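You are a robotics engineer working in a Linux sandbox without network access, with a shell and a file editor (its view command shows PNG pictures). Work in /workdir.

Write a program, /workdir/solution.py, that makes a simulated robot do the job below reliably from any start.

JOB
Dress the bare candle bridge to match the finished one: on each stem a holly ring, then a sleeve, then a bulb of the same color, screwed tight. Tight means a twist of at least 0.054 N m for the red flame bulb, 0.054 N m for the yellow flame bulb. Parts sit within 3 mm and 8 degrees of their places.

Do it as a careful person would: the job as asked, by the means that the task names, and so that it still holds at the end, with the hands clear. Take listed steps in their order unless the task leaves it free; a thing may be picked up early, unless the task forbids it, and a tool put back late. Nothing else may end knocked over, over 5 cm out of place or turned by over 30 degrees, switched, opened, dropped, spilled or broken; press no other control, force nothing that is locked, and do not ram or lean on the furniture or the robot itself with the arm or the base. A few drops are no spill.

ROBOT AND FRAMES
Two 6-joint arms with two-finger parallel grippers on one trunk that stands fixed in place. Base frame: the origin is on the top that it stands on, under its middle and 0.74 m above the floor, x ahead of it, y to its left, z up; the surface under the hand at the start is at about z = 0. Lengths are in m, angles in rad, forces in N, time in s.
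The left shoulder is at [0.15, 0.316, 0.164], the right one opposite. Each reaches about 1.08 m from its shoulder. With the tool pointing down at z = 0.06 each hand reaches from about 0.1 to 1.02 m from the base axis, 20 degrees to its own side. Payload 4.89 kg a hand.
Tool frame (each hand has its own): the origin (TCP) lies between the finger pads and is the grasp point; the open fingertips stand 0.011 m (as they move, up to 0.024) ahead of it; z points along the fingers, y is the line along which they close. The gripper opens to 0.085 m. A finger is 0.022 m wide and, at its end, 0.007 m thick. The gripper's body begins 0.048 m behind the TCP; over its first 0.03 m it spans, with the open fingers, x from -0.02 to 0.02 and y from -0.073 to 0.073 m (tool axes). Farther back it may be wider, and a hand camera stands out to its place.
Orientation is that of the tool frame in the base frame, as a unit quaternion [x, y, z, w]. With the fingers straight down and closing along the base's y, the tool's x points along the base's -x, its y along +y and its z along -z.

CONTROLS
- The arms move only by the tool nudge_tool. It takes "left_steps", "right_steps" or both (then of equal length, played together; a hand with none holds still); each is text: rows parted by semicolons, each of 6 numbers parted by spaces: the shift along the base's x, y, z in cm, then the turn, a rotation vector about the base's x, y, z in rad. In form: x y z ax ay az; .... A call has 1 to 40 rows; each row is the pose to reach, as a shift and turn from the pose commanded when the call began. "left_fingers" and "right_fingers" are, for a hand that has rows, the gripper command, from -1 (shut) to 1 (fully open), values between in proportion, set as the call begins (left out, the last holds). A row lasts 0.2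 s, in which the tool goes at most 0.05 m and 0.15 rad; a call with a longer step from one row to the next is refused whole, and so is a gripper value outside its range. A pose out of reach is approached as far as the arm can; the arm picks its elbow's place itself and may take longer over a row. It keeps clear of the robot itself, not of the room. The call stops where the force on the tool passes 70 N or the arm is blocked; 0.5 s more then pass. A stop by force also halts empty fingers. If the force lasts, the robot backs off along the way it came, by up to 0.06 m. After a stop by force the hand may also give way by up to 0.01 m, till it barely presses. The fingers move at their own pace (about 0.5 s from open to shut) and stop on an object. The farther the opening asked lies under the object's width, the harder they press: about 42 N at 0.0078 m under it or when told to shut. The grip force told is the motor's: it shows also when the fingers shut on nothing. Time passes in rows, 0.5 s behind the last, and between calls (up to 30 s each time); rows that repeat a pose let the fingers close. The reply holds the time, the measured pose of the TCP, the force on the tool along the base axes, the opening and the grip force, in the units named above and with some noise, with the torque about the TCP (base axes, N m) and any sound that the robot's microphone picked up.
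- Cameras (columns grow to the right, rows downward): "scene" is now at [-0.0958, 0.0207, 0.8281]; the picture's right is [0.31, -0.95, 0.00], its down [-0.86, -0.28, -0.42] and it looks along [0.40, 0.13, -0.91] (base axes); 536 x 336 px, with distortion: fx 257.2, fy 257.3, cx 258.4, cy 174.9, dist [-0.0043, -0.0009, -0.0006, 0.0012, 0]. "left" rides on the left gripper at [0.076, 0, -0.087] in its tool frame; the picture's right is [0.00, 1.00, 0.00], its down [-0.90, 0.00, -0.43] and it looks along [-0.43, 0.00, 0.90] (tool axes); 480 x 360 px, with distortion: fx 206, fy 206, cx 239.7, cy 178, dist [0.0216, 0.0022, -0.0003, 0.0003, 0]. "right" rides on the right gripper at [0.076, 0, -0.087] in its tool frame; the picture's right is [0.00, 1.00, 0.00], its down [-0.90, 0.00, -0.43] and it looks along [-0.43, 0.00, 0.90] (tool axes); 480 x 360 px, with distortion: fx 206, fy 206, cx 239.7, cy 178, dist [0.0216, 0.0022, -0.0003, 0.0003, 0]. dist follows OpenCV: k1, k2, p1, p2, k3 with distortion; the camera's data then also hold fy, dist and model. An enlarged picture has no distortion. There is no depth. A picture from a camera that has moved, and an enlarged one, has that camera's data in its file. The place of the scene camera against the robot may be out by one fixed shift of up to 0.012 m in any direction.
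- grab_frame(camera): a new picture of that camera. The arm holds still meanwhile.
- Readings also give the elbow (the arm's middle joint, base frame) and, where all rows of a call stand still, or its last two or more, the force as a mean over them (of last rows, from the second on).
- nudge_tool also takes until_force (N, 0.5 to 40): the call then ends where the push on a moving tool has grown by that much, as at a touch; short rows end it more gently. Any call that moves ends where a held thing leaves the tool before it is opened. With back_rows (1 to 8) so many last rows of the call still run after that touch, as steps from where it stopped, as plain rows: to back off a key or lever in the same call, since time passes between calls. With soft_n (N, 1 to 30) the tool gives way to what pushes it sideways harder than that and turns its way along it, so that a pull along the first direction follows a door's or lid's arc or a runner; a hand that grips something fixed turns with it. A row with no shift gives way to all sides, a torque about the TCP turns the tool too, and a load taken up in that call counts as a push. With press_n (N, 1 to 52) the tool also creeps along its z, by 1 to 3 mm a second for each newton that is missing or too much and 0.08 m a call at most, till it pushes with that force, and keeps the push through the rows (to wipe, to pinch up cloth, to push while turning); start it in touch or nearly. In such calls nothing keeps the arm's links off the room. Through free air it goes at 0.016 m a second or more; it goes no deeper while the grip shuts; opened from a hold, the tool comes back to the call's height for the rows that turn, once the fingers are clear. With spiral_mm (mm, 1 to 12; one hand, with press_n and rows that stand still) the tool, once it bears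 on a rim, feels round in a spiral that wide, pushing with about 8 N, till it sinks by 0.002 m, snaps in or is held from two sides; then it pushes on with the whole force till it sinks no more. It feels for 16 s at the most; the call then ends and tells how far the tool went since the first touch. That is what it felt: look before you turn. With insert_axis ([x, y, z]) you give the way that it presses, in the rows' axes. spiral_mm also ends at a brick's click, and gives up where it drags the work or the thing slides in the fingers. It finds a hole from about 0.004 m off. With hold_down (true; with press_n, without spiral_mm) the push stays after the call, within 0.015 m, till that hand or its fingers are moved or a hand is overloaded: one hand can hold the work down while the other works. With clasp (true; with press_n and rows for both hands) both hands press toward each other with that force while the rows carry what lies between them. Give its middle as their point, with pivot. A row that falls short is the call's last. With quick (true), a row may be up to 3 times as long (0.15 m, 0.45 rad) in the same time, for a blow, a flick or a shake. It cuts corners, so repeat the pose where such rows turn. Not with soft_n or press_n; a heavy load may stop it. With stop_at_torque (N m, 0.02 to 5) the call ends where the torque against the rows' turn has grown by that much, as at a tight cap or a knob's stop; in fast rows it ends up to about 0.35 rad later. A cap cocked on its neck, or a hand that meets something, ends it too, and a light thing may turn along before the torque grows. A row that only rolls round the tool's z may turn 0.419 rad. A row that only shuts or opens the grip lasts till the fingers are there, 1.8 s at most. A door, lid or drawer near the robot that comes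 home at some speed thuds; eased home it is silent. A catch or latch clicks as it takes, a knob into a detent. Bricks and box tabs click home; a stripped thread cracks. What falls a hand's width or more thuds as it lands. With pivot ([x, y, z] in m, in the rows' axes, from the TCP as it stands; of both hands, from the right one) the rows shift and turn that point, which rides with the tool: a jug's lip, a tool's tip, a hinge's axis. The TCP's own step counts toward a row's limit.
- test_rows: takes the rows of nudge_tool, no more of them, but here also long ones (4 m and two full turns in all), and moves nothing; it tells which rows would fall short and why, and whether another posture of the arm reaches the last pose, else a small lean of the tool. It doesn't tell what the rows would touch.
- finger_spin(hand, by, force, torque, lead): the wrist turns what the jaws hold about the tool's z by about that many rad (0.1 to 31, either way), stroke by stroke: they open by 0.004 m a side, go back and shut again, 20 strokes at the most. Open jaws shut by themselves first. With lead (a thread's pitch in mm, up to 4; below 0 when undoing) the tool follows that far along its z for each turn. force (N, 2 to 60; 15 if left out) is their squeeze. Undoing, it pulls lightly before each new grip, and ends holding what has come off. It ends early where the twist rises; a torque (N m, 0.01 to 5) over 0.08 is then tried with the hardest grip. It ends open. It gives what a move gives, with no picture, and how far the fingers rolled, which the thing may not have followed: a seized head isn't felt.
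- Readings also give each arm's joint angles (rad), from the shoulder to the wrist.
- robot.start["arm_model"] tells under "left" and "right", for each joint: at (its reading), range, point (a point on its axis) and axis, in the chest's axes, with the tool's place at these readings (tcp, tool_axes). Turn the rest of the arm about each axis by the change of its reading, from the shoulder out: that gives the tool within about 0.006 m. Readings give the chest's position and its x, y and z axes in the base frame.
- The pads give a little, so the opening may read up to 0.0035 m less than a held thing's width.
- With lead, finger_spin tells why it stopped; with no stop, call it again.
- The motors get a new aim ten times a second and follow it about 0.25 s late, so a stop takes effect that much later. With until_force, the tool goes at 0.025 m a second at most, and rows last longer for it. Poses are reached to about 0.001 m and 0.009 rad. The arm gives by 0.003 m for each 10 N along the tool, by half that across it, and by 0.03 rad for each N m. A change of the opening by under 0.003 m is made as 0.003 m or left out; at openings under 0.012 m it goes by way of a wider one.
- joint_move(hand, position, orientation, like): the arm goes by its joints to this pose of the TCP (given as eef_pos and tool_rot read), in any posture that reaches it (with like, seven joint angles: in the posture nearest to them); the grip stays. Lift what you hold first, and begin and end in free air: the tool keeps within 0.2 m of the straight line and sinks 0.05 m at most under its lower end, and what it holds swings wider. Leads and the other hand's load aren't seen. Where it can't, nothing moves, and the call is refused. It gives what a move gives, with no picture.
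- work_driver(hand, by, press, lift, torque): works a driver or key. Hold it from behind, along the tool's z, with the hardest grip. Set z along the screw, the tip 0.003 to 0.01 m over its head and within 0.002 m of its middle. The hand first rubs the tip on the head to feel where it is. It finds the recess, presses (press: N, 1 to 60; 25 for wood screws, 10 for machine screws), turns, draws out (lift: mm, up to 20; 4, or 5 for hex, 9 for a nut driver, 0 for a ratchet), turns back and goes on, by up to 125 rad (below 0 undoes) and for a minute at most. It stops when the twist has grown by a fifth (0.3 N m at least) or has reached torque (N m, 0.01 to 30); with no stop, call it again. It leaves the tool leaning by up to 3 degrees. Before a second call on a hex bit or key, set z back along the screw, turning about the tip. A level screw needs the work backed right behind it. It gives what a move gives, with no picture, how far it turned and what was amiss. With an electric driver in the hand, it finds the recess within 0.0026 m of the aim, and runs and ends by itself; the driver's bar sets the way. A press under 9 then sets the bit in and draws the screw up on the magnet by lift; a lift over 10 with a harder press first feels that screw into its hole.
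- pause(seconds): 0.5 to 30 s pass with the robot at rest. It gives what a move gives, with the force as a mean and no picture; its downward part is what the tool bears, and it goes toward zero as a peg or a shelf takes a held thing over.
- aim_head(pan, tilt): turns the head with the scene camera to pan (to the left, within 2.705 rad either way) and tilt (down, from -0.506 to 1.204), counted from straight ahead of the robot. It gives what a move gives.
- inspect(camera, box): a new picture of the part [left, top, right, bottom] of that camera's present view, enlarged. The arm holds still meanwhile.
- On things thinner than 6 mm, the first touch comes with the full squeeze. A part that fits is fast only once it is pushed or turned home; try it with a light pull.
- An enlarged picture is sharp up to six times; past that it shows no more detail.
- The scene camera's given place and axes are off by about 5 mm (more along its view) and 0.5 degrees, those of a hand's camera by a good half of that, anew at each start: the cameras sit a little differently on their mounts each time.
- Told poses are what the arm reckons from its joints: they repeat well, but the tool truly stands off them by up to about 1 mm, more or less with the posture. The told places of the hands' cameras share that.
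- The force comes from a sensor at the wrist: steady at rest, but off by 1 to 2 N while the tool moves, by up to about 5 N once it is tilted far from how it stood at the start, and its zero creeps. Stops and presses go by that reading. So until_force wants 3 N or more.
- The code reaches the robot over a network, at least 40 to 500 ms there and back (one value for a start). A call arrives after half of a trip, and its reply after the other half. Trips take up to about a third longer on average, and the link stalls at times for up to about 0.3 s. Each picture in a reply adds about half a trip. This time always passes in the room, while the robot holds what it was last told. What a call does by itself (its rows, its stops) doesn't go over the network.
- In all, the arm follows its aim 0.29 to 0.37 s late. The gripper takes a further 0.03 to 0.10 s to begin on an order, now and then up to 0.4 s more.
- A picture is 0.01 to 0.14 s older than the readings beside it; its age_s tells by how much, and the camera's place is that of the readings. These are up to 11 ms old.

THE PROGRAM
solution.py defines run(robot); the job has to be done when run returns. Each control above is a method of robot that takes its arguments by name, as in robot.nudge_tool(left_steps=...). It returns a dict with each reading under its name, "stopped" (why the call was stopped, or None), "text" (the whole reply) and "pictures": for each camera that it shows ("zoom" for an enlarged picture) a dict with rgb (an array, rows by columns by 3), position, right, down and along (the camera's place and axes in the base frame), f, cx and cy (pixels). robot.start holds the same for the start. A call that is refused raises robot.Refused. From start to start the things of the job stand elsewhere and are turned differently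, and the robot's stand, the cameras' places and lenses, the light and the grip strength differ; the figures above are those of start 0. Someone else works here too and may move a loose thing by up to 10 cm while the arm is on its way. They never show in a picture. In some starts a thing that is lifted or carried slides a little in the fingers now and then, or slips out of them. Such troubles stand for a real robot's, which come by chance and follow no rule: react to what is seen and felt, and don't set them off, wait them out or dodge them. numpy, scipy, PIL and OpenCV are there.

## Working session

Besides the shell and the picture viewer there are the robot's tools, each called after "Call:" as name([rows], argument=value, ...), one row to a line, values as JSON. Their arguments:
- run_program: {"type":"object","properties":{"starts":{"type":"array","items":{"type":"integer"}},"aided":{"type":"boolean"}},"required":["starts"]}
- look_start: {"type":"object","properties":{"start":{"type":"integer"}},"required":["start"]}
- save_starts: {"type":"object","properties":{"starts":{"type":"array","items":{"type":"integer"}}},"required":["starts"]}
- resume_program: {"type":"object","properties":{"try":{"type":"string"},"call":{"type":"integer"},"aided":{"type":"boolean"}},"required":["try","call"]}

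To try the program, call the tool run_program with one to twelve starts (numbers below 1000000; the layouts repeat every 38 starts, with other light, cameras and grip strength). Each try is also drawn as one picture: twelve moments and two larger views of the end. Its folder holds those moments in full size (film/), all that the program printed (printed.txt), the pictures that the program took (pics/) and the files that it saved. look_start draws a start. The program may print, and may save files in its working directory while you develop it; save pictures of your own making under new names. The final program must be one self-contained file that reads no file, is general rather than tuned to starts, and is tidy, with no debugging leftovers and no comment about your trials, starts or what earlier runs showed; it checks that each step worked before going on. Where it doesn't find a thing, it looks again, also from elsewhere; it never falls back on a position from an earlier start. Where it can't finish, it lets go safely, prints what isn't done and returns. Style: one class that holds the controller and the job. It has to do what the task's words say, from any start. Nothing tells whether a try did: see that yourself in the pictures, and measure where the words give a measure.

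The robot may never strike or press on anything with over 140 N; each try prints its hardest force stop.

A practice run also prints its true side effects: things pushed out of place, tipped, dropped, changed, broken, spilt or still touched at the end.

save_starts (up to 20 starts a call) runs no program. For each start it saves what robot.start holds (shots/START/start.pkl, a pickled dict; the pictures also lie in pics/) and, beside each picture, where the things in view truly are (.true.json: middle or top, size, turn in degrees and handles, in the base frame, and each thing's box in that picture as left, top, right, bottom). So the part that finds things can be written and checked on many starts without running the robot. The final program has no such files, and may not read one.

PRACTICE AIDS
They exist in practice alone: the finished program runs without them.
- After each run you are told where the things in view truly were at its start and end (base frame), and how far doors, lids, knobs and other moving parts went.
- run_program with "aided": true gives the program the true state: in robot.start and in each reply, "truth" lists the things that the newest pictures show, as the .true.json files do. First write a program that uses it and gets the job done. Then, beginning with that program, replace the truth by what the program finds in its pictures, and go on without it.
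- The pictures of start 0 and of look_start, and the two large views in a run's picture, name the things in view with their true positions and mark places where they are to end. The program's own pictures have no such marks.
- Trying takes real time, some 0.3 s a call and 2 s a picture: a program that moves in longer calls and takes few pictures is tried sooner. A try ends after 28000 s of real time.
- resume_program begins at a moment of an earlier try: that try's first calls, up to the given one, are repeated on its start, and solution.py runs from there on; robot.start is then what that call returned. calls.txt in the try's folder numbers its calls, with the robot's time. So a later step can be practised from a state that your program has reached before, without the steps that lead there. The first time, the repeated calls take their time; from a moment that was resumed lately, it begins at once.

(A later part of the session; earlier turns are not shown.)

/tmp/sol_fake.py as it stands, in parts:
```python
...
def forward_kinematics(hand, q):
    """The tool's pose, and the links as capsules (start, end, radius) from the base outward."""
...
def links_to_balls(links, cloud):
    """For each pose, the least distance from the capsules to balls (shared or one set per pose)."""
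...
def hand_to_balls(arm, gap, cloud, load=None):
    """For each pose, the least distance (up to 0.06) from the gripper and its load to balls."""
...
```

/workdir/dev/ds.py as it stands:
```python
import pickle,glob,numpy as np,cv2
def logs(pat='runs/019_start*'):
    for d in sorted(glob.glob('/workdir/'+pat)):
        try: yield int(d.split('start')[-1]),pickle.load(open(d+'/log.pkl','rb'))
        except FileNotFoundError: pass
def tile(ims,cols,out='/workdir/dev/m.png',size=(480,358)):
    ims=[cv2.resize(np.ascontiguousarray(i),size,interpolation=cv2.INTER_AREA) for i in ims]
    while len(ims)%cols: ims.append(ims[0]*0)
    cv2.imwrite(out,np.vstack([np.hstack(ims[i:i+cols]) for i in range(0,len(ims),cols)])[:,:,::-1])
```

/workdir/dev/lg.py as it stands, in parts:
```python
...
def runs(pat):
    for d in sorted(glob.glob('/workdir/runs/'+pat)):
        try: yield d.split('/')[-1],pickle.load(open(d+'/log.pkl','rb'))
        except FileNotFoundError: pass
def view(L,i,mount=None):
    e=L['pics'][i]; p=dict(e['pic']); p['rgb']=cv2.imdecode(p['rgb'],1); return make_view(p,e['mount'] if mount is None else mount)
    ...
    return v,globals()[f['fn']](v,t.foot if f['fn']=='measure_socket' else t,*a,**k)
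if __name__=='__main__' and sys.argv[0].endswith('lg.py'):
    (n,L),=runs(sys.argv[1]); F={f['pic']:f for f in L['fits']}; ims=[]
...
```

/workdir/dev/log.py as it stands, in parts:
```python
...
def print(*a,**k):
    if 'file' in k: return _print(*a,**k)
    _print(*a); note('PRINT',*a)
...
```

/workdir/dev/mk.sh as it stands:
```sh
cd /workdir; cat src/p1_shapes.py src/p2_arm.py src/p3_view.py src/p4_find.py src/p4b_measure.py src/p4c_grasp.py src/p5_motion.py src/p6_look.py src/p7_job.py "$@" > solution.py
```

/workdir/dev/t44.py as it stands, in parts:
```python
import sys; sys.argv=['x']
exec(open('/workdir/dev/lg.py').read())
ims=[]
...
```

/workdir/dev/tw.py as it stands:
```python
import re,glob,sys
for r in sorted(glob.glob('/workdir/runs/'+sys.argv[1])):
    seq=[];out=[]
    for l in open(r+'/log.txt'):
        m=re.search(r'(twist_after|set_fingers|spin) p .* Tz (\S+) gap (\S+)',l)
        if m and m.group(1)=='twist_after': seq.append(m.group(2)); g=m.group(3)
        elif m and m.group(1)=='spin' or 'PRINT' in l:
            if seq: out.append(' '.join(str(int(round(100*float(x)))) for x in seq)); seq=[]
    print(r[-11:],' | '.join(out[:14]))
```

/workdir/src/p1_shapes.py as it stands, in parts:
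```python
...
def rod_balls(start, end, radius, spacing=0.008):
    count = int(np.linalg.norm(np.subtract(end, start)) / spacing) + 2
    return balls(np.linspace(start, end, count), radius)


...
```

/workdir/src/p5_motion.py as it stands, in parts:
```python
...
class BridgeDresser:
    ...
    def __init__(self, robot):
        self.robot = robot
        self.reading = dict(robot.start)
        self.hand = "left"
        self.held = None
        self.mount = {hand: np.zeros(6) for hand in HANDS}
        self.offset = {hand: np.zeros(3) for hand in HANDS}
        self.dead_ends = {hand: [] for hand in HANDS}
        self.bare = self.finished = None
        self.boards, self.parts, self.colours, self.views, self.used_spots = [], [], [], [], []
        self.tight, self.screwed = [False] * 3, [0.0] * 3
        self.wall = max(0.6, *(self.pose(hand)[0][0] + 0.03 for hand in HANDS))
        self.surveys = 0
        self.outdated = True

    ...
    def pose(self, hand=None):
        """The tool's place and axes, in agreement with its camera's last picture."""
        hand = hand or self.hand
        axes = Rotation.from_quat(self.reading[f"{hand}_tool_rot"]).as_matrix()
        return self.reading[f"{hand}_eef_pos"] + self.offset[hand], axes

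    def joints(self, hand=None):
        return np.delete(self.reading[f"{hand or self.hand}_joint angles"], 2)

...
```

Call:
resume_program(try="030_start31", call=407)

```text
start 31: the program ran to its end; ended at 1161 s after 16 calls; force stops 0; side effects: none; picture: runs/031_start31/film.png
truly, at the start (base frame, m): bare candle bridge middle [0.305, -0.069, 0.071], turned -91.0 degrees; holly ring middle [0.158, 0.278, 0.006], turned -23.0 degrees; short candle sleeve middle [0.204, 0.199, 0.03], turned -109.0 degrees; holly ring middle [0.21, 0.0, 0.006], turned -118.0 degrees; tall candle sleeve middle [0.198, 0.124, 0.043], turned -58.0 degrees; holly ring middle [0.437, -0.092, 0.006], turned 109.0 degrees; short candle sleeve middle [0.313, 0.109, 0.03], turned -122.0 degrees; red flame bulb middle [0.405, 0.03, 0.011], turned 172.0 degrees; yellow flame bulb middle [0.183, -0.122, 0.011], turned -113.0 degrees; red flame bulb middle [0.19, -0.229, 0.011], turned 17.0 degrees; finished candle bridge middle [0.61, -0.08, 0.093], turned -90.0 degrees; peg board middle [0.38, 0.18, 0.013], turned -90.0 degrees; bulb holder middle [0.31, -0.34, 0.01], turned -90.0 degrees
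truly, at the end (base frame, m): bare candle bridge middle [0.304, -0.068, 0.071], turned -91.0 degrees; holly ring middle [0.303, -0.153, 0.03], turned -113.0 degrees; short candle sleeve middle [0.305, 0.017, 0.066], turned 164.0 degrees; holly ring middle [0.303, -0.068, 0.05], turned -144.0 degrees; tall candle sleeve middle [0.304, -0.068, 0.099], turned -58.0 degrees; holly ring middle [0.305, 0.017, 0.03], turned -87.0 degrees; short candle sleeve middle [0.303, -0.153, 0.066], turned 118.0 degrees; red flame bulb middle [0.303, -0.153, 0.113], turned 1.0 degrees; yellow flame bulb middle [0.304, -0.068, 0.158], turned 63.0 degrees; red flame bulb middle [0.304, 0.017, 0.113], turned -17.0 degrees
The bulb on stem 2 is tight at 0.12 N m.
```

Call:
resume_program(try="030_start28", call=210)

```text
start 28: the program ran to its end; ended at 1024 s after 212 calls; force stops 0; side effects: none; picture: runs/032_start28/film.png
truly, at the start (base frame, m): bare candle bridge middle [0.365, -0.097, 0.071], turned 175.0 degrees; holly ring middle [0.515, 0.105, 0.006], turned 70.0 degrees; short candle sleeve middle [0.199, 0.313, 0.03], turned 50.0 degrees; holly ring middle [0.142, -0.041, 0.006], turned 79.0 degrees; tall candle sleeve middle [0.424, -0.009, 0.043], turned -61.0 degrees; holly ring middle [0.439, 0.086, 0.006], turned -173.0 degrees; short candle sleeve middle [0.18, 0.053, 0.03], turned -43.0 degrees; yellow flame bulb middle [0.306, -0.196, 0.011], turned 52.0 degrees; red flame bulb middle [0.358, -0.26, 0.011], turned 165.0 degrees; finished candle bridge middle [0.56, -0.13, 0.093], turned -90.0 degrees; peg board middle [0.33, 0.13, 0.013], turned -90.0 degrees
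truly, at the end (base frame, m): bare candle bridge middle [0.364, -0.096, 0.071], turned 175.0 degrees; holly ring middle [0.448, -0.104, 0.03], turned 41.0 degrees; short candle sleeve middle [0.28, -0.088, 0.066], turned 141.0 degrees; holly ring middle [0.364, -0.096, 0.05], turned 46.0 degrees; tall candle sleeve middle [0.364, -0.097, 0.099], turned 64.0 degrees; holly ring middle [0.279, -0.089, 0.03], turned 37.0 degrees; short candle sleeve middle [0.449, -0.104, 0.066], turned -13.0 degrees; red flame bulb middle [0.279, -0.089, 0.113], turned -92.0 degrees; yellow flame bulb middle [0.364, -0.096, 0.158], turned -136.0 degrees; red flame bulb middle [0.449, -0.104, 0.113], turned -74.0 degrees
The bulb on stem 1 is tight at 0.14 N m.
The bulb on stem 2 is tight at 0.17 N m.
The bulb on stem 3 is tight at 0.14 N m.
```

Call:
resume_program(try="030_start27", call=137)

```text
start 27: the program ran to its end; ended at 1021 s after 238 calls; force stops 0; side effects: none; picture: runs/033_start27/film.png
truly, at the start (base frame, m): bare candle bridge middle [0.411, 0.046, 0.071], turned 112.0 degrees; holly ring middle [0.481, 0.426, 0.006], turned -29.0 degrees; short candle sleeve middle [0.24, 0.125, 0.03], turned 53.0 degrees; holly ring middle [0.244, 0.252, 0.006], turned 83.0 degrees; tall candle sleeve middle [0.288, 0.084, 0.043], turned 80.0 degrees; holly ring middle [0.208, -0.064, 0.006], turned 32.0 degrees; short candle sleeve middle [0.163, 0.1, 0.03], turned -72.0 degrees; red flame bulb middle [0.205, -0.206, 0.011], turned 50.0 degrees; yellow flame bulb middle [0.408, -0.179, 0.011], turned -126.0 degrees; red flame bulb middle [0.224, -0.26, 0.011], turned -12.0 degrees; finished candle bridge middle [0.61, 0.02, 0.093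], turned -90.0 degrees; peg board middle [0.38, 0.28, 0.013], turned -90.0 degrees; bulb holder middle [0.31, -0.24, 0.01], turned -90.0 degrees
truly, at the end (base frame, m): bare candle bridge middle [0.41, 0.045, 0.071], turned 112.0 degrees; holly ring middle [0.441, -0.033, 0.03], turned -119.0 degrees; short candle sleeve middle [0.378, 0.124, 0.066], turned 69.0 degrees; holly ring middle [0.378, 0.124, 0.03], turned -127.0 degrees; tall candle sleeve middle [0.41, 0.045, 0.099], turned 80.0 degrees; holly ring middle [0.41, 0.046, 0.05], turned 32.0 degrees; short candle sleeve middle [0.441, -0.034, 0.066], turned -101.0 degrees; red flame bulb middle [0.441, -0.034, 0.113], turned -59.0 degrees; yellow flame bulb middle [0.41, 0.045, 0.158], turned -135.0 degrees; red flame bulb middle [0.378, 0.124, 0.113], turned -8.0 degrees
Trying again: the ring is no longer where it was.
The bulb on stem 1 is tight at 0.17 N m.
The bulb on stem 3 is tight at 0.12 N m.
The bulb on stem 2 is tight at 0.26 N m.
```

Call:
resume_program(try="030_start24", call=213)

```text
start 24: the program ran to its end; ended at 651 s after 82 calls; force stops 0; side effects: none; picture: runs/034_start24/film.png
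truly, at the start (base frame, m): bare candle bridge middle [0.339, -0.152, 0.071], turned -88.0 degrees; short candle sleeve middle [0.023, 0.249, 0.03], turned -52.0 degrees; holly ring middle [0.107, 0.026, 0.006], turned 108.0 degrees; tall candle sleeve middle [0.36, 0.238, 0.043], turned 129.0 degrees; holly ring middle [0.157, -0.062, 0.006], turned 68.0 degrees; short candle sleeve middle [0.132, 0.204, 0.03], turned -111.0 degrees; red flame bulb middle [0.377, 0.051, 0.011], turned -99.0 degrees; yellow flame bulb middle [0.162, -0.145, 0.011], turned 163.0 degrees; red flame bulb middle [0.276, -0.327, 0.011], turned -36.0 degrees; finished candle bridge middle [0.51, -0.03, 0.093], turned -90.0 degrees
truly, at the end (base frame, m): bare candle bridge middle [0.339, -0.152, 0.071], turned -88.0 degrees; holly ring middle [0.341, -0.238, 0.03], turned -133.0 degrees; short candle sleeve middle [0.337, -0.067, 0.066], turned -6.0 degrees; holly ring middle [0.339, -0.152, 0.05], turned 104.0 degrees; tall candle sleeve middle [0.465, 0.317, 0.043], turned 42.0 degrees; holly ring middle [0.337, -0.067, 0.03], turned -128.0 degrees; short candle sleeve middle [0.341, -0.237, 0.066], turned 99.0 degrees; red flame bulb middle [0.377, 0.051, 0.011], turned -99.0 degrees; yellow flame bulb middle [0.162, -0.145, 0.011], turned 163.0 degrees; red flame bulb middle [0.276, -0.327, 0.011], turned -36.0 degrees; peg board middle [0.28, 0.23, 0.013], turned -90.0 degrees; finished candle bridge middle [0.51, -0.03, 0.093], turned -90.0 degrees
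Trying again: a pose was out of reach.
Trying again: a pose was out of reach.
Trying again: a pose was out of reach.
Trying again: a pose was out of reach.
Trying again: a pose was out of reach.
Trying again: a pose was out of reach.
Trying again: a pose was out of reach.
Trying again: a pose was out of reach.
Trying again: a pose was out of reach.
Trying again: a pose was out of reach.
Trying again: a pose was out of reach.
Trying again: a pose was out of reach.
Trying again: a pose was out of reach.
Trying again: a pose was out of reach.
Trying again: a pose was out of reach.
Trying again: a pose was out of reach.
Trying again: a pose was out of reach.
Trying again: a pose was out of reach.
Trying again: a pose was out of reach.
Trying again: a pose was out of reach.
Trying again: a pose was out of reach.
The hand could not be taken away: a pose was out of reach.
Not done: the sleeve on stem 2.
Not done: the bulb on stem 1.
Not done: the bulb on stem 2.
Not done: the bulb on stem 3.
Not done: screwing tight the bulb on stem 1.
Not done: screwing tight the bulb on stem 2.
Not done: screwing tight the bulb on stem 3.
```

```bash
cd /workdir && grep -v "PRINT" runs/034_start24/log.txt | sed -n 8,48p | cut -c1-330; python3 dev/tw.py '03[1-3]_*'; cat src/p2_arm.py
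```

```text
 544.8   part bulb yellow 0.057 [162.8, -145.4, 11.0] [0.95, -0.3, 0.01] 0.92
 544.8   part sleeve None 0.085 [313.0, 211.5, 26.4] [-0.79, -0.39, 0.48] 0.91
 544.8   part bulb red 0.057 [275.7, -327.2, 11.0] [0.57, 0.82, 0.0] 0.88
 544.8   part sleeve None 0.06 [606.2, 598.8, 11.7] [1.0, -0.0, 0.0] 0.53
 544.8 #240 examine left ('sleeve', None, 0.085, [313.0, 211.5, 26.4], [-0.79, -0.39, 0.48])
 549.6   fit examine sleeve pic 14 score 0.85 at [321.0, 216.4, 20.6] dfoot [1.4, 0.5, 6.3] daxis 13.2 z 0.241
 549.6 #243 pick left ('sleeve', None, 0.06, [321.0, 216.4, 20.6], [-0.9, -0.37, 0.24])
 558.0   fit pick sleeve pic 15 score 0.76 at [319.8, 216.4, 20.7] dfoot [-1.2, 0.0, 0.3] daxis 0.5 z 0.233
 561.0   #246 pick p [339.4, 224.5, 45.3] F [0.3, 0.7, 0.0] Tz 0.03 gap 0.0329
 562.6   #247 pick p [339.7, 224.6, 32.9] F [0.1, 0.7, 0.2] Tz 0.03 gap 0.0329
 564.4   #248 set_fingers p [339.6, 224.6, 32.8] F [0.5, 1.1, 0.2] Tz 0.05 gap 0.0232
 567.3 #250 set_down left
 573.7   fit measure_held sleeve pic 16 score 0.31 at [396.5, 246.3, 59.6] dfoot [2.3, -0.2, 0.3] daxis 0.2 z 0.000
 573.7   fit measure_held sleeve pic 16 score 0.32 at [396.6, 246.3, 59.7] dfoot [0.1, -0.0, -0.2] daxis 0.1 z -0.002
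 576.6   #253 set_down p [412.5, 249.7, 40.6] F [-0.1, 0.7, 0.5] Tz 0.01 gap 0.0232
 578.9   #254 set_down p [412.9, 249.8, 30.1] F [0.6, 0.6, 1.3] Tz 0.01 gap 0.0232 stopped in row 8 (left hand): the force on the tool changed by as much as was asked; the commanded pose now lies on the row's line
 580.7   #255 set_fingers p [412.9, 249.8, 30.1] F [0.2, 0.9, 0.9] Tz 0.02 gap 0.0333
 582.5 #256 examine left ('sleeve', None, 0.06, [395.4, 245.1, 13.4], [-0.97, -0.26, 0.0])
 586.5   fit examine sleeve pic 18 score 0.86 at [384.6, 241.6, 12.3] dfoot [-0.2, -0.3, 0.8] daxis 0.4 z -0.006
 586.5 #259 pick left ('sleeve', None, 0.085, [384.5, 241.6, 11.7], [-0.97, -0.25, -0.01])
 595.7   fit pick sleeve pic 19 score 0.89 at [383.7, 241.2, 13.1] dfoot [-0.9, -0.3, 0.5] daxis 1.2 z 0.014
 598.5   #262 pick p [357.1, 234.2, 40.2] F [-0.5, -0.5, 2.1] Tz 0.04 gap 0.0333
 600.1   #263 pick p [356.9, 233.8, 28.6] F [-0.4, -0.2, 2.1] Tz 0.03 gap 0.0333
 601.8   #264 set_fingers p [356.9, 233.8, 28.6] F [-0.4, -0.3, 2.0] Tz 0.05 gap 0.0232
 604.8 #266 set_down left
 612.2   fit measure_held sleeve pic 20 score 0.88 at [464.2, 314.8, 92.4] dfoot [0.0, -0.3, -0.6] daxis 0.7 z 1.000
 615.1   #269 set_down p [457.1, 300.6, 84.0] F [-2.2, -1.9, 3.7] Tz -0.06 gap 0.0232
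 617.6   #270 set_down p [457.2, 300.6, 72.5] F [-2.4, -2.3, 4.2] Tz -0.08 gap 0.0232 stopped in row 9 (left hand): the force on the tool changed by as much as was asked; the commanded pose now lies on the row's line
 619.4   #271 set_fingers p [457.2, 300.6, 72.5] F [-2.6, -2.4, 3.8] Tz -0.09 gap 0.0333
 621.0   #272 set_down p [457.1, 300.6, 115.3] F [-2.4, -2.0, 3.3] Tz -0.12 gap 0.0333 left hand out of reach, approached as far as the arm can: row 4 (row 4: the arm would meet the robot's body; short by 0.007 m and 
 622.4 #273 examine left ('sleeve', None, 0.085, [465.4, 315.3, 43.4], [0.0, -0.0, 1.0])
 623.9   #274 travel p [457.7, 301.6, 112.2] F [-2.2, -1.9, 3.3] Tz -0.11 gap 0.0333 left hand out of reach, approached as far as the arm can: row 2 (row 2: the arm would meet the robot's body; short by 0.035 m and 
 624.8   #275 travel p [457.8, 301.5, 112.2] F [-1.9, -2.1, 3.3] Tz -0.06 gap 0.0333 left hand out of reach, approached as far as the arm can: row 1 (row 1: the arm would meet the robot's body; short by 0.01 m and 0
 624.8 #275 examine left ('sleeve', None, 0.085, [465.4, 315.3, 43.4], [0.0, -0.0, 1.0])
 626.1   #276 travel p [457.8, 301.5, 112.2] F [-2.3, -2.0, 3.5] Tz -0.11 gap 0.0333 left hand out of reach, approached as far as the arm can: row 1 (row 1: the arm would meet the robot's body; short by 0.023 m and 
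 626.1 #276 examine left ('sleeve', None, 0.085, [465.4, 315.3, 43.4], [0.0, -0.0, 1.0])
 627.4   #277 travel p [457.8, 301.5, 112.2] F [-2.2, -2.3, 3.3] Tz -0.08 gap 0.0333 left hand out of reach, approached as far as the arm can: row 1 (row 1: the arm would meet the robot's body; short by 0.023 m and 
 627.4 #277 examine left ('sleeve', None, 0.085, [465.4, 315.3, 43.4], [0.0, -0.0, 1.0])
 628.7   #278 travel p [457.8, 301.5, 112.2] F [-2.3, -2.0, 3.5] Tz -0.11 gap 0.0333 left hand out of reach, approached as far as the arm can: row 1 (row 1: the arm would meet the robot's body; short by 0.023 m and 
 628.7 #278 examine left ('sleeve', None, 0.085, [465.4, 315.3, 43.4], [0.0, -0.0, 1.0])
 630.0   #279 travel p [457.8, 301.5, 112.2] F [-2.3, -1.9, 3.4] Tz -0.11 gap 0.0333 left hand out of reach, approached as far as the arm can: row 1 (row 1: the arm would meet the robot's body; short by 0.023 m and 
031_start31 -3 7 7 6 8 9 9
032_start28 1 8 7 9 7 8 8 3 9 8 8 8 7 9 11 15 4 18 11 | 3 11 13 12 11 11 11 12 13 21 19 | 5 11 11 12 13 12 12 13 12 20 18
033_start27 -1 4 4 3 4 4 9 5 4 6 3 5 4 9 8 8 5 9 18 13 | 1 9 12 11 10 7 13 12 | 2 10 11 12 11 11 11 11 28 27
# ---------------------------------------------------------------- the arms

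HANDS = ("left", "right")
OTHER = {"left": "right", "right": "left"}
SIDE = {"left": 1.0, "right": -1.0}
SHOULDER = {"left": np.array([0.06, 0.42, 0.164]), "right": np.array([0.06, -0.42, 0.164])}
UPPER_ARM, FOREARM, WRIST_OFFSET, WRIST_LINK, TOOL_LENGTH = 0.425, 0.392, 0.134, 0.1, 0.242
JOINT_LOW = np.array([-2.9, -1.55, 0.3, -1.05, 0.4, -2.9])
JOINT_HIGH = np.array([2.9, 1.85, 2.82, 4.6, 2.74, 2.9])
JOINT_WEIGHTS = np.array([1.0, 1.0, 1.0, 0.6, 0.6, 0.4])
ROUTE_SPREAD = np.array([0.3, 0.3, 0.4, 0.4, 0.2, 0.3])
PARKED = np.array([-2.8, -0.2, 0.75, 0.55, np.pi / 2, 0.0])
ROW_SHIFT, ROW_TURN, ROW_JOINT = 0.047, 0.143, 0.2
YAWS = np.arange(24) * np.pi / 12
FULL_GAP = 0.085
TRAVEL_HEIGHT = 0.22
CAMERA_PLACE = np.array([0.0763, 0.0, -0.0864])
CAMERA_AXES = unit(np.array([[0, 1, 0], [-0.9028, 0, -0.43], [-0.43, 0, 0.9028]]))
TRUNK = np.vstack([
    rod_balls([0, 0, 0.1], [-0.14, 0, 0.8], 0.024, 0.02),
    balls([-0.11, 0, 0.85], 0.1),
    balls(0.034 * level(np.arange(12) * np.pi / 6) + 0.03 * UP, 0.02),
    balls([0, 0, 0.06], 0.04),
    rod_balls([-0.11, 0.015, 0.094], [0.065, 0.015, 0.094], 0.014, 0.014),
    rod_balls([-0.11, -0.015, 0.094], [0.065, -0.015, 0.094], 0.014, 0.014),
])


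def arm_plane(hand, first_joint):
    """The direction in which an arm points, and the one toward its shoulder's side."""
    angle = -SIDE[hand] * first_joint
    return level(angle), SIDE[hand] * level(angle - np.pi / 2)


def inverse_kinematics(hand, place, axes):
    """Joint angles (nan where out of reach) for one tool pose or for an array of them."""
    side, z = SIDE[hand], axes[..., 2]
    wrist = place - TOOL_LENGTH * z - SHOULDER[hand]
    with np.errstate(invalid="ignore"):
        q1 = (-side * np.arctan2(wrist[..., 1], wrist[..., 0])
              - np.arcsin(WRIST_OFFSET / np.hypot(wrist[..., 0], wrist[..., 1])))
        ahead, across = arm_plane(hand, q1)
        link = side * unit(np.cross(across, z))
        wrist = wrist - WRIST_LINK * link
        out, up = dot(wrist, ahead), wrist[..., 2]
        q3 = np.arccos((out**2 + up**2 - UPPER_ARM**2 - FOREARM**2) / (2 * UPPER_ARM * FOREARM))
        q2 = np.arctan2(out, up) - np.arctan2(FOREARM * np.sin(q3), UPPER_ARM + FOREARM * np.cos(q3))
        q4 = q2 + q3 + np.pi / 2 - np.arctan2(dot(link, ahead), link[..., 2])
        q4 = (q4 + 1.335) % (2 * np.pi) - 1.335
        q5 = np.arccos(np.clip(dot(across, z), -1, 1))
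        q6 = -side * np.arctan2(dot(np.cross(-link, axes[..., 0]), z), dot(-link, axes[..., 0]))
    return np.stack([q1, q2, q3, q4, q5, q6], -1)


def forward_kinematics(hand, q):
    """The tool's pose, and the links as capsules (start, end, radius) from the base outward."""
    side, base = SIDE[hand], SHOULDER[hand]
    ahead, across = arm_plane(hand, q[..., 0])

    def pitched(angle):
        return np.sin(angle)[..., None] * ahead + np.cos(angle)[..., None] * UP

    elbow = base + UPPER_ARM * pitched(q[..., 1])
    forearm_end = elbow + FOREARM * pitched(q[..., 1] + q[..., 2])
    link = pitched(q[..., 1] + q[..., 2] - q[..., 3] + np.pi / 2)
    wrist = forearm_end + WRIST_OFFSET * across + WRIST_LINK * link
    z = np.cos(q[..., 4:5]) * across + side * np.sin(q[..., 4:5]) * np.cross(link, across)
    x = -np.cos(q[..., 5:6]) * link + side * np.sin(q[..., 5:6]) * np.cross(z, link)
    column = base + 0 * across
    links = [
        (column - 0.14 * UP, column + 0.02 * UP, 0.06),
        (column + 0.038 * across, column + 0.158 * across, 0.06),
        (column + 0.138 * across, elbow + 0.138 * across, 0.05),
        (elbow + 0.027 * across, elbow + 0.147 * across, 0.055),
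        (elbow + 0.007 * across, forearm_end + 0.007 * across, 0.04),
        (forearm_end - 0.013 * across, forearm_end + 0.127 * across, 0.042),
        (wrist - 0.12 * link, wrist, 0.042),
        (wrist - 0.02 * z, wrist + 0.09 * z, 0.042),
    ]
    return Rec(place=wrist + TOOL_LENGTH * z, axes=np.stack([x, np.cross(z, x), z], -1), links=links)


def fingertip(gap):
    """How far the fingertips stand ahead of the TCP at this opening."""
    return 0.024 - 0.0572 * (1 - np.sqrt(1 - ((gap / 2 - 0.005) / 0.0572) ** 2))


def gripper_boxes(gap):
    """The gripper as boxes in the tool frame: their middles and half sizes."""
    tip, half, width = fingertip(gap), gap / 2, 0.064 + 0.009 * gap / FULL_GAP
    spans = [((-0.02, 0.02), (-width, width), (-0.1, -0.046)),
             ((-0.038, 0.038), (-0.042, 0.042), (-0.145, -0.078)),
             ((0.062, 0.1), (-0.015, 0.015), (-0.12, -0.079)),
             ((0.036, 0.07), (-0.006, 0.006), (-0.125, -0.098)),
             ((-0.056, -0.036), (-0.016, 0.016), (-0.13, -0.082))]
    for s in (1, -1):
        spans += [((-0.011, 0.011), (s * half, s * (half + 0.008)), (tip - 0.012, tip)),
                  ((-0.011, 0.011), (s * half, s * (half + 0.014)), (tip - 0.038, tip - 0.012)),
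                  ((-0.018, 0.018), (s * half, s * (half + 0.032)), (tip - 0.07, tip - 0.038))]
    spans = np.array(spans)
    return spans.mean(-1), np.abs(np.diff(spans)[..., 0]) / 2


def arm_balls(hand, q):
    """A whole arm with its open gripper as balls."""
    arm = forward_kinematics(hand, q)
    hand_balls = balls([[0, 0, -0.09], [0, 0.04, -0.03], [0, -0.04, -0.03], [0.06, 0, -0.1]], 0.05)
    hand_balls[:, :3] = arm.place + hand_balls[:, :3] @ arm.axes.T
    return np.vstack([hand_balls] + [rod_balls(*link, spacing=0.04) for link in arm.links])


def links_to_balls(links, cloud):
    """For each pose, the least distance from the capsules to balls (shared or one set per pose)."""
    least = np.inf
    for start, end, radius in links:
        span, offset = (end - start)[:, None], cloud[..., :3] - start[:, None]
        t = np.clip(dot(offset, span) / dot(span, span), 0, 1)[..., None]
        distance = np.linalg.norm(offset - t * span, axis=-1) - cloud[..., 3] - radius
        least = np.minimum(least, distance.min(-1))
    return least


def hand_to_balls(arm, gap, cloud, load=None):
    """For each pose, the least distance (up to 0.06) from the gripper and its load to balls."""
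    local = (cloud[..., :3] - arm.place[:, None]) @ arm.axes
    radii = np.broadcast_to(cloud[..., 3], local.shape[:2])
    near = np.linalg.norm(local - [0, 0, -0.04], axis=-1) < radii + 0.18
    pose, local, radii = np.nonzero(near)[0], local[near][:, None], radii[near]
    middles, halves = gripper_boxes(gap)
    distance = np.linalg.norm(np.maximum(np.abs(local - middles) - halves, 0), axis=-1).min(-1)
    if load is not None:
        to_load = np.linalg.norm(local - load[:, :3], axis=-1) - load[:, 3]
        distance = np.minimum(distance, to_load.min(-1))
    least = np.full(len(arm.place), 0.06)
    np.minimum.at(least, pose, distance - radii)
    return least


def clearance(hand, q, gap, scene, load=None):
    """For each row of joint angles, the room to the robot itself, to things and to the table.

    scene holds the things and the other arm as balls, and the x of the wall; load is a held thing
    as balls in the tool frame. The margins that the robot keeps from itself are taken off.
    """
    room = np.full((len(q), 3), -1.0)
    valid = np.all((q >= JOINT_LOW) & (q <= JOINT_HIGH), axis=-1)
    if not valid.any():
        return room
    arm = forward_kinematics(hand, q[valid])
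    t = np.linspace(0, 1, 9)[:, None]
    inner = np.concatenate([
        np.concatenate([a[:, None] + t * (b - a)[:, None], np.full((len(a), 9, 1), r)], -1)
        for a, b, r in arm.links[:3]], 1)
    middles, halves = gripper_boxes(gap)
    centres = arm.place[:, None] + middles @ arm.axes.transpose(0, 2, 1)
    extents = halves @ np.abs(arm.axes).transpose(0, 2, 1)
    wrist_ends = np.stack([end for link in arm.links[4:] for end in link[:2]], 1)
    outward = dot(arm.links[7][0] - SHOULDER[hand], arm_plane(hand, q[valid, 0])[0])
    to_robot = [
        links_to_balls(arm.links[5:], inner) - 0.034,
        hand_to_balls(arm, gap, inner[:, :9], load) - 0.04,
        hand_to_balls(arm, gap, inner[:, 9:], load) - 0.03,
        links_to_balls(arm.links[1:], scene.other_arm) - 0.045,
        hand_to_balls(arm, gap, scene.other_arm, load) - 0.04,
        links_to_balls(arm.links[1:], TRUNK) - 0.004,
        hand_to_balls(arm, gap, TRUNK, load) - 0.002,
        scene.wall - (centres + extents)[..., 0].max(-1),
        scene.wall - wrist_ends[..., 0].max(-1) - 0.045,
        outward - 0.08,
    ]
    to_things = [
        links_to_balls(arm.links[1:2] + arm.links[4:], scene.things[::2]) - 0.012,
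        hand_to_balls(arm, gap, scene.things, load),
    ]
    lowest = (centres - extents)[..., 2]
    to_table = [lowest.min(-1), lowest[:, :5].min(-1) - 0.005, wrist_ends[..., 2].min(-1) - 0.06]
    if load is not None:
        heights = arm.place[:, None, 2] + arm.axes[:, 2] @ load[:, :3].T
        to_table.append((heights - load[:, 3]).min(-1))
    room[valid] = np.column_stack([np.min(r, axis=0) for r in (to_robot, to_things, to_table)])
    return room


def joint_path(hand, corners, step=1.0):
    """Joint angles along straight joint moves, spaced by step times the length of a fast row."""
    fine = np.vstack([np.linspace(a, b, 40, endpoint=False) for a, b in zip(corners, corners[1:])]
                     + [corners[-1]])
    arm = forward_kinematics(hand, fine)
    turns = Rotation.from_matrix(arm.axes[1:] @ arm.axes[:-1].transpose(0, 2, 1)).magnitude()
    lengths = np.max([np.linalg.norm(np.diff(arm.place, axis=0), axis=1) / ROW_SHIFT,
                      turns / ROW_TURN, np.abs(np.diff(fine, axis=0)).max(1) / ROW_JOINT], axis=0)
    done = np.concatenate([[0], np.cumsum(lengths + 1e-9)])
    marks = eased(done[-1] / step) * done[-1]
    return np.column_stack([np.interp(marks, done, q) for q in fine.T])


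def eased(length):
    """Fractions of a way of this many full steps, with shorter steps at both ends."""
    index = np.arange(int(np.ceil(length + 1.0)))
    steps = np.minimum(1.0, 0.5 * (1 + np.minimum(index, index[::-1])))
    return np.cumsum(steps) / steps.sum()


def straight_path(start, end, shift=ROW_SHIFT):
    """Places and axes along the straight way between two poses."""
    spin = Rotation.from_matrix(end[1] @ start[1].T).as_rotvec()
    length = max(np.linalg.norm(end[0] - start[0]) / shift, np.linalg.norm(spin) / ROW_TURN)
    t = eased(length)[:, None]
    return start[0] + t * (end[0] - start[0]), turn(t * spin) @ start[1]


def lifted(places, *heights):
    return [places + height * UP for height in heights]


def way_up(hand, q, room):
    """Joint angles straight up from these to the travel height, or as far as the robot allows."""
    arm, (to_robot, _, to_table) = forward_kinematics(hand, q), room(q[None])[0]
    lifts = np.arange(0.02, TRAVEL_HEIGHT - max(to_table, 0) + 0.019, 0.02)[:, None]
    way = inverse_kinematics(hand, arm.place + lifts * UP, np.tile(arm.axes, (len(lifts), 1, 1)))
    free = np.logical_and.accumulate(room(way)[:, 0] > min(to_robot, 0) - 0.002)
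    return [q, *way[free]]


def find_route(hand, start, goal, room):
    """Corners of a short joint path on which room stays positive, or None."""

    def is_free(a, b):
        path = joint_path(hand, [a, b], 0.4)
        return room(path[2::5]).min(initial=1) > 0 and room(path).min() > 0

    if is_free(start, goal):
        return [start, goal]
    random = np.random.default_rng(0)
    trees = ([[start]], [[goal]])
    for spread in (0.5, 1.0, 1.5, 2.5):
        share = np.clip(random.uniform(-0.3, 1.3, (200, 1)), 0, 1)
        stops = start + share * (goal - start) + spread * random.normal(size=(200, 6)) * ROUTE_SPREAD
        stops = stops[room(stops) > 0.004]
        detours = sum(np.linalg.norm((stops - q) * JOINT_WEIGHTS, axis=1) for q in (start, goal))
        for stop in stops[np.argsort(detours)[:25]]:
            found = []
            for tree in trees:
                near = sorted(tree[1:], key=lambda way: np.abs(way[-1] - stop).max())[:2]
                found.append(next((w for w in tree[:1] + near if is_free(w[-1], stop)), None))
                if found[-1]:
                    tree.append(found[-1] + [stop])
            if all(found):
                return found[0] + [stop] + found[1][::-1]
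    return None
```

```bash
cd /workdir && cat > /tmp/a.py <<'E'
exec(open('/workdir/dev/lg.py').read().replace("__name__=='__main__'","False"))
(n,L),=runs('034_start24')
print(len(L['pics']),sorted(L['states']))
e=L['pics'][20]; q=e['q']['left']; print(q)
v=view(L,20); print(v.tool_place,v.tool_axes)
S=pickle.loads(L['states'][273]); print([ (x) for x in S['dead_ends']['left']])
def terms(hand,q,gap):
    arm=forward_kinematics(hand,q[None]); t=np.linspace(0,1,9)[:,None]
    inner = np.concatenate([np.concatenate([a[:, None] + t * (b - a)[:, None], np.full((len(a), 9, 1), r)], -1) for a, b, r in arm.links[:3]], 1)
    out={}
    for i in (5,6,7):
        for j in range(3): out[i,j]=round(float(links_to_balls([arm.links[i]],inner[:,9*j:9*j+9])[0]),3)
    for j in range(3): out['h',j]=round(float(hand_to_balls(arm,gap,inner[:,9*j:9*j+9])[0]),3)
    out['h4']=round(float(hand_to_balls(arm,gap,rod_balls(arm.links[4][0][0],arm.links[4][1][0],0.04)[None])[0]),3)
    return out
print(terms('left',q,0.033))
for d in S['dead_ends']['left']: print(d,terms('left',d,0.033))
E
python3 /tmp/a.py; grep -A3 "#272 " runs/034_start24/log.txt | cut -c1-100; grep -rn "meet the robot" runs/0[23]*/log.txt | grep -v 034_ | cut -c1-220 | head
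```

```text
21 [213, 240, 250, 256, 266, 273, 275, 276, 277, 278, 279, 280, 281, 282, 283, 284, 285, 286, 287, 288, 289, 290, 291, 292, 293]
[ 0.503  0.312  2.384  2.749  2.724 -1.623]
[0.456  0.3006 0.1218] [[ 0.2002  0.8656  0.4589]
 [ 0.3516 -0.5006  0.791 ]
 [ 0.9145  0.003  -0.4046]]
[array([ 0.504,  0.34 ,  2.382,  2.756,  2.738, -1.616])]
{(5, 0): 0.199, (5, 1): 0.202, (5, 2): 0.178, (6, 0): 0.209, (6, 1): 0.182, (6, 2): 0.16, (7, 0): 0.303, (7, 1): 0.3, (7, 2): 0.269, ('h', 0): 0.06, ('h', 1): 0.06, ('h', 2): 0.06, 'h4': 0.011}
[ 0.504  0.34   2.382  2.756  2.738 -1.616] {(5, 0): 0.2, (5, 1): 0.202, (5, 2): 0.179, (6, 0): 0.21, (6, 1): 0.183, (6, 2): 0.161, (7, 0): 0.304, (7, 1): 0.301, (7, 2): 0.269, ('h', 0): 0.06, ('h', 1): 0.06, ('h', 2): 0.06, 'h4': 0.01}
 621.0   #272 set_down p [457.1, 300.6, 115.3] F [-2.4, -2.0, 3.3] Tz -0.12 gap 0.0333 left hand out
 622.4 PRINT Trying again: a pose was out of reach.
 622.4 #273 examine left ('sleeve', None, 0.085, [465.4, 315.3, 43.4], [0.0, -0.0, 1.0])
 623.9   #274 travel p [457.7, 301.6, 112.2] F [-2.2, -1.9, 3.3] Tz -0.11 gap 0.0333 left hand out o
runs/022_start2/log.txt:192: 767.6   #263 roll_aside p [237.9, -267.6, 45.3] F [-0.6, -0.2, 2.4] Tz -0.01 gap 0.0 right hand out of reach, approached as far as the arm can: row 3 (row 3: the arm would meet the robot's bo
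runs/022_start2/log.txt:198: 782.3   #270 roll_aside p [237.2, -267.6, 45.2] F [0.4, -1.1, 3.1] Tz -0.02 gap 0.0 right hand out of reach, approached as far as the arm can: row 3 (row 3: the arm would meet the robot's bod
runs/022_start2/log.txt:204: 797.2   #277 roll_aside p [235.7, -267.9, 44.8] F [-0.4, -0.9, 0.3] Tz -0.02 gap 0.0 right hand out of reach, approached as far as the arm can: row 5 (row 5: the arm would meet the robot's bo
runs/022_start2/log.txt:210: 812.4   #284 roll_aside p [237.5, -267.3, 45.0] F [-0.1, -0.2, 2.1] Tz 0.0 gap 0.0 right hand out of reach, approached as far as the arm can: row 3 (row 3: the arm would meet the robot's body
runs/022_start2/log.txt:216: 827.7   #291 roll_aside p [237.2, -266.8, 45.5] F [0.4, -0.5, 1.0] Tz -0.02 gap 0.0 right hand out of reach, approached as far as the arm can: row 4 (row 4: the arm would meet the robot's bod
runs/022_start2/log.txt:222: 842.9   #298 roll_aside p [236.6, -266.8, 45.2] F [-0.3, -1.0, 3.8] Tz -0.02 gap 0.0 right hand out of reach, approached as far as the arm can: row 5 (row 5: the arm would meet the robot's bo
runs/022_start2/log.txt:228: 857.5   #305 roll_aside p [235.6, -266.1, 45.3] F [0.4, -1.0, 2.3] Tz -0.02 gap 0.0 right hand out of reach, approached as far as the arm can: row 3 (row 3: the arm would meet the robot's bod
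runs/022_start2/log.txt:234: 872.6   #312 roll_aside p [237.1, -266.1, 45.3] F [-0.4, 0.2, 3.7] Tz 0.0 gap 0.0 right hand out of reach, approached as far as the arm can: row 5 (row 5: the arm would meet the robot's body;
runs/025_start12/log.txt:161: 510.3   #220 travel p [175.6, -351.5, 93.4] F [-0.7, 0.1, -0.7] Tz 0.03 gap 0.0416 right hand out of reach, approached as far as the arm can: row 19 (row 19: the arm would meet the robot's b
runs/025_start12/log.txt:167: 527.3   #226 pick p [175.3, -350.5, 51.2] F [-0.8, -0.1, -0.3] Tz 0.05 gap 0.0416 right hand out of reach, approached as far as the arm can: row 2 (row 2: the arm would meet the robot's body
```

View /workdir/runs/034_start24/film.png

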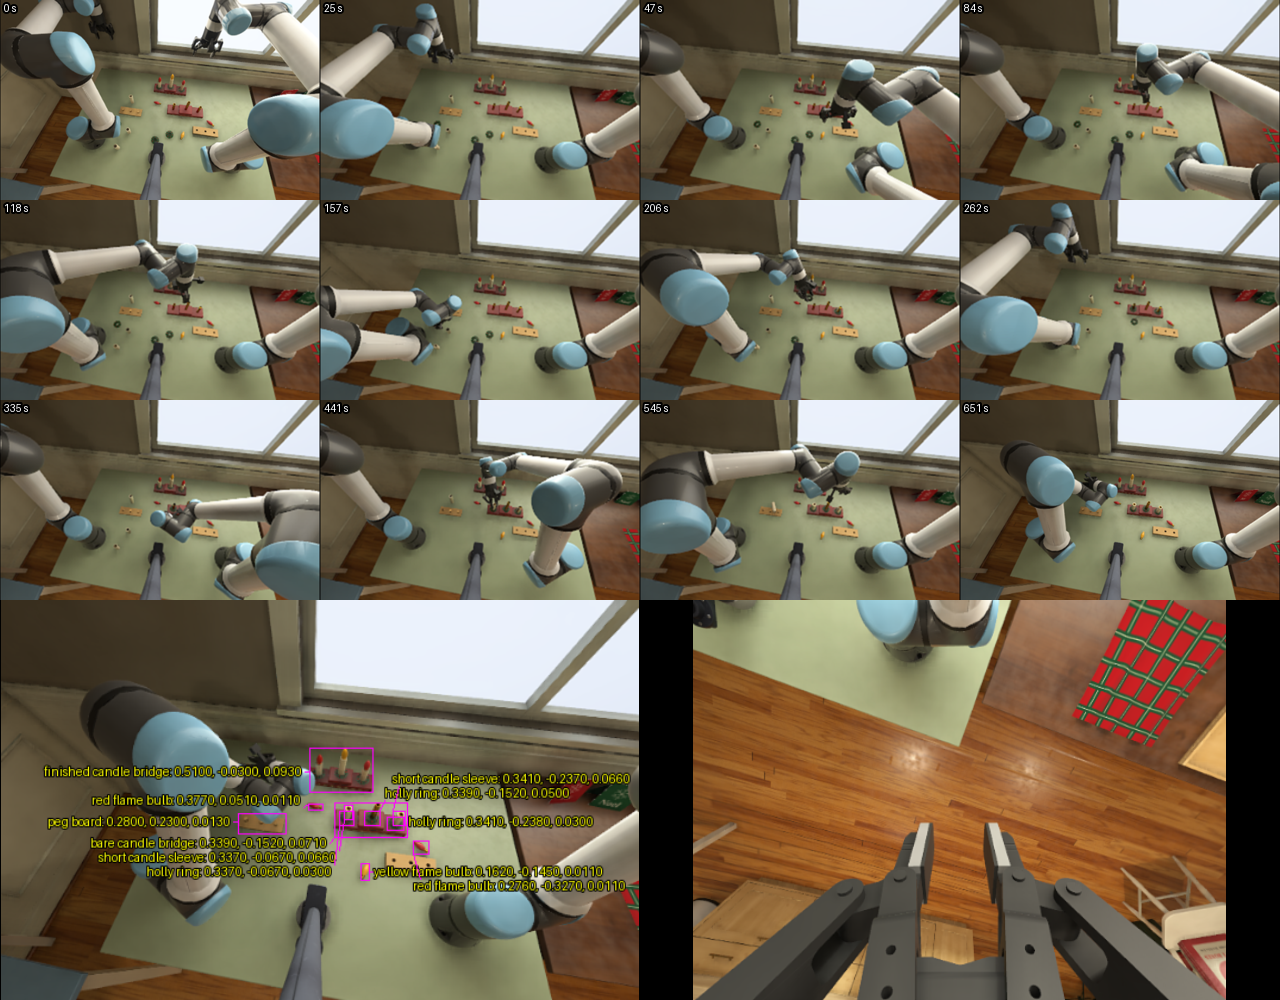

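```bash
cd /workdir && cat > /tmp/x1.py <<'E'
def experiment(s):
    out=[]; hand='left'; s.hand=hand
    q0=s.joints(); first=True
    for q4 in np.linspace(-0.9,4.4,13):
        for q6 in (-2.8,-2.2,-1.57,-1.0,0,1.0,1.57,2.2,2.8):
            for end in (2.85,0.3):
                mid=np.array([-1.2,0.3,1.2,q4,np.pi/2,q6]); e=mid.copy(); e[4]=end
                a=mid.copy(); a[4]=np.pi/2+(end-np.pi/2)*0.35
                path=np.vstack([np.linspace(q0,mid,19)[1:],np.linspace(a,e,22)])
                arm=forward_kinematics(hand,path); place,now=s.pose()
                rows=np.hstack([100*(arm.place-place),Rotation.from_matrix(arm.axes@now.T).as_rotvec()])
                text="; ".join(" ".join(f"{v:.4f}" for v in r) for r in rows)
                try: r=s.robot.test_rows(left_steps=text)['text']
                except s.robot.Refused as x: r='REF '+str(x)
                out.append((path,r))
    pickle.dump(out,open('rows.pkl','wb'))
E
sh dev/mk.sh dev/log.py /tmp/x1.py
```

```text
(no output)
```

Call:
run_program(starts=[0])

```text
start 0: the program ran to its end; ended at 59 s after 234 calls; force stops 0; side effects: none; picture: runs/035_start0/film.png
truly, at the start (base frame, m): bare candle bridge middle [0.252, 0.09, 0.071], turned -92.0 degrees; holly ring middle [0.183, 0.35, 0.006], turned 178.0 degrees; short candle sleeve middle [0.139, 0.284, 0.03], turned 103.0 degrees; holly ring middle [0.084, 0.076, 0.006], turned -19.0 degrees; tall candle sleeve middle [0.407, 0.183, 0.043], turned 55.0 degrees; holly ring middle [0.407, 0.108, 0.006], turned -20.0 degrees; short candle sleeve middle [0.023, 0.139, 0.03], turned -35.0 degrees; red flame bulb middle [0.283, -0.122, 0.011], turned 86.0 degrees; yellow flame bulb middle [0.12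, -0.174, 0.011], turned 127.0 degrees; red flame bulb middle [0.352, 0.011, 0.011], turned -163.0 degrees; finished candle bridge middle [0.51, 0.12, 0.093], turned -90.0 degrees; bulb holder middle [0.21, -0.14, 0.01], turned -90.0 degrees; peg board middle [0.28, 0.38, 0.013], turned -90.0 degrees
truly, at the end (base frame, m): bare candle bridge middle [0.252, 0.09, 0.071], turned -92.0 degrees; holly ring middle [0.183, 0.35, 0.006], turned 178.0 degrees; short candle sleeve middle [0.139, 0.284, 0.03], turned 103.0 degrees; holly ring middle [0.084, 0.076, 0.006], turned -19.0 degrees; tall candle sleeve middle [0.407, 0.183, 0.043], turned 55.0 degrees; holly ring middle [0.407, 0.108, 0.006], turned -20.0 degrees; short candle sleeve middle [0.023, 0.139, 0.03], turned -35.0 degrees; red flame bulb middle [0.283, -0.122, 0.011], turned 86.0 degrees; yellow flame bulb middle [0.12, -0.174, 0.011], turned 127.0 degrees; red flame bulb middle [0.352, 0.011, 0.011], turned -163.0 degrees; finished candle bridge middle [0.51, 0.12, 0.093], turned -90.0 degrees; bulb holder middle [0.21, -0.14, 0.01], turned -90.0 degrees; peg board middle [0.28, 0.38, 0.013], turned -90.0 degrees
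```

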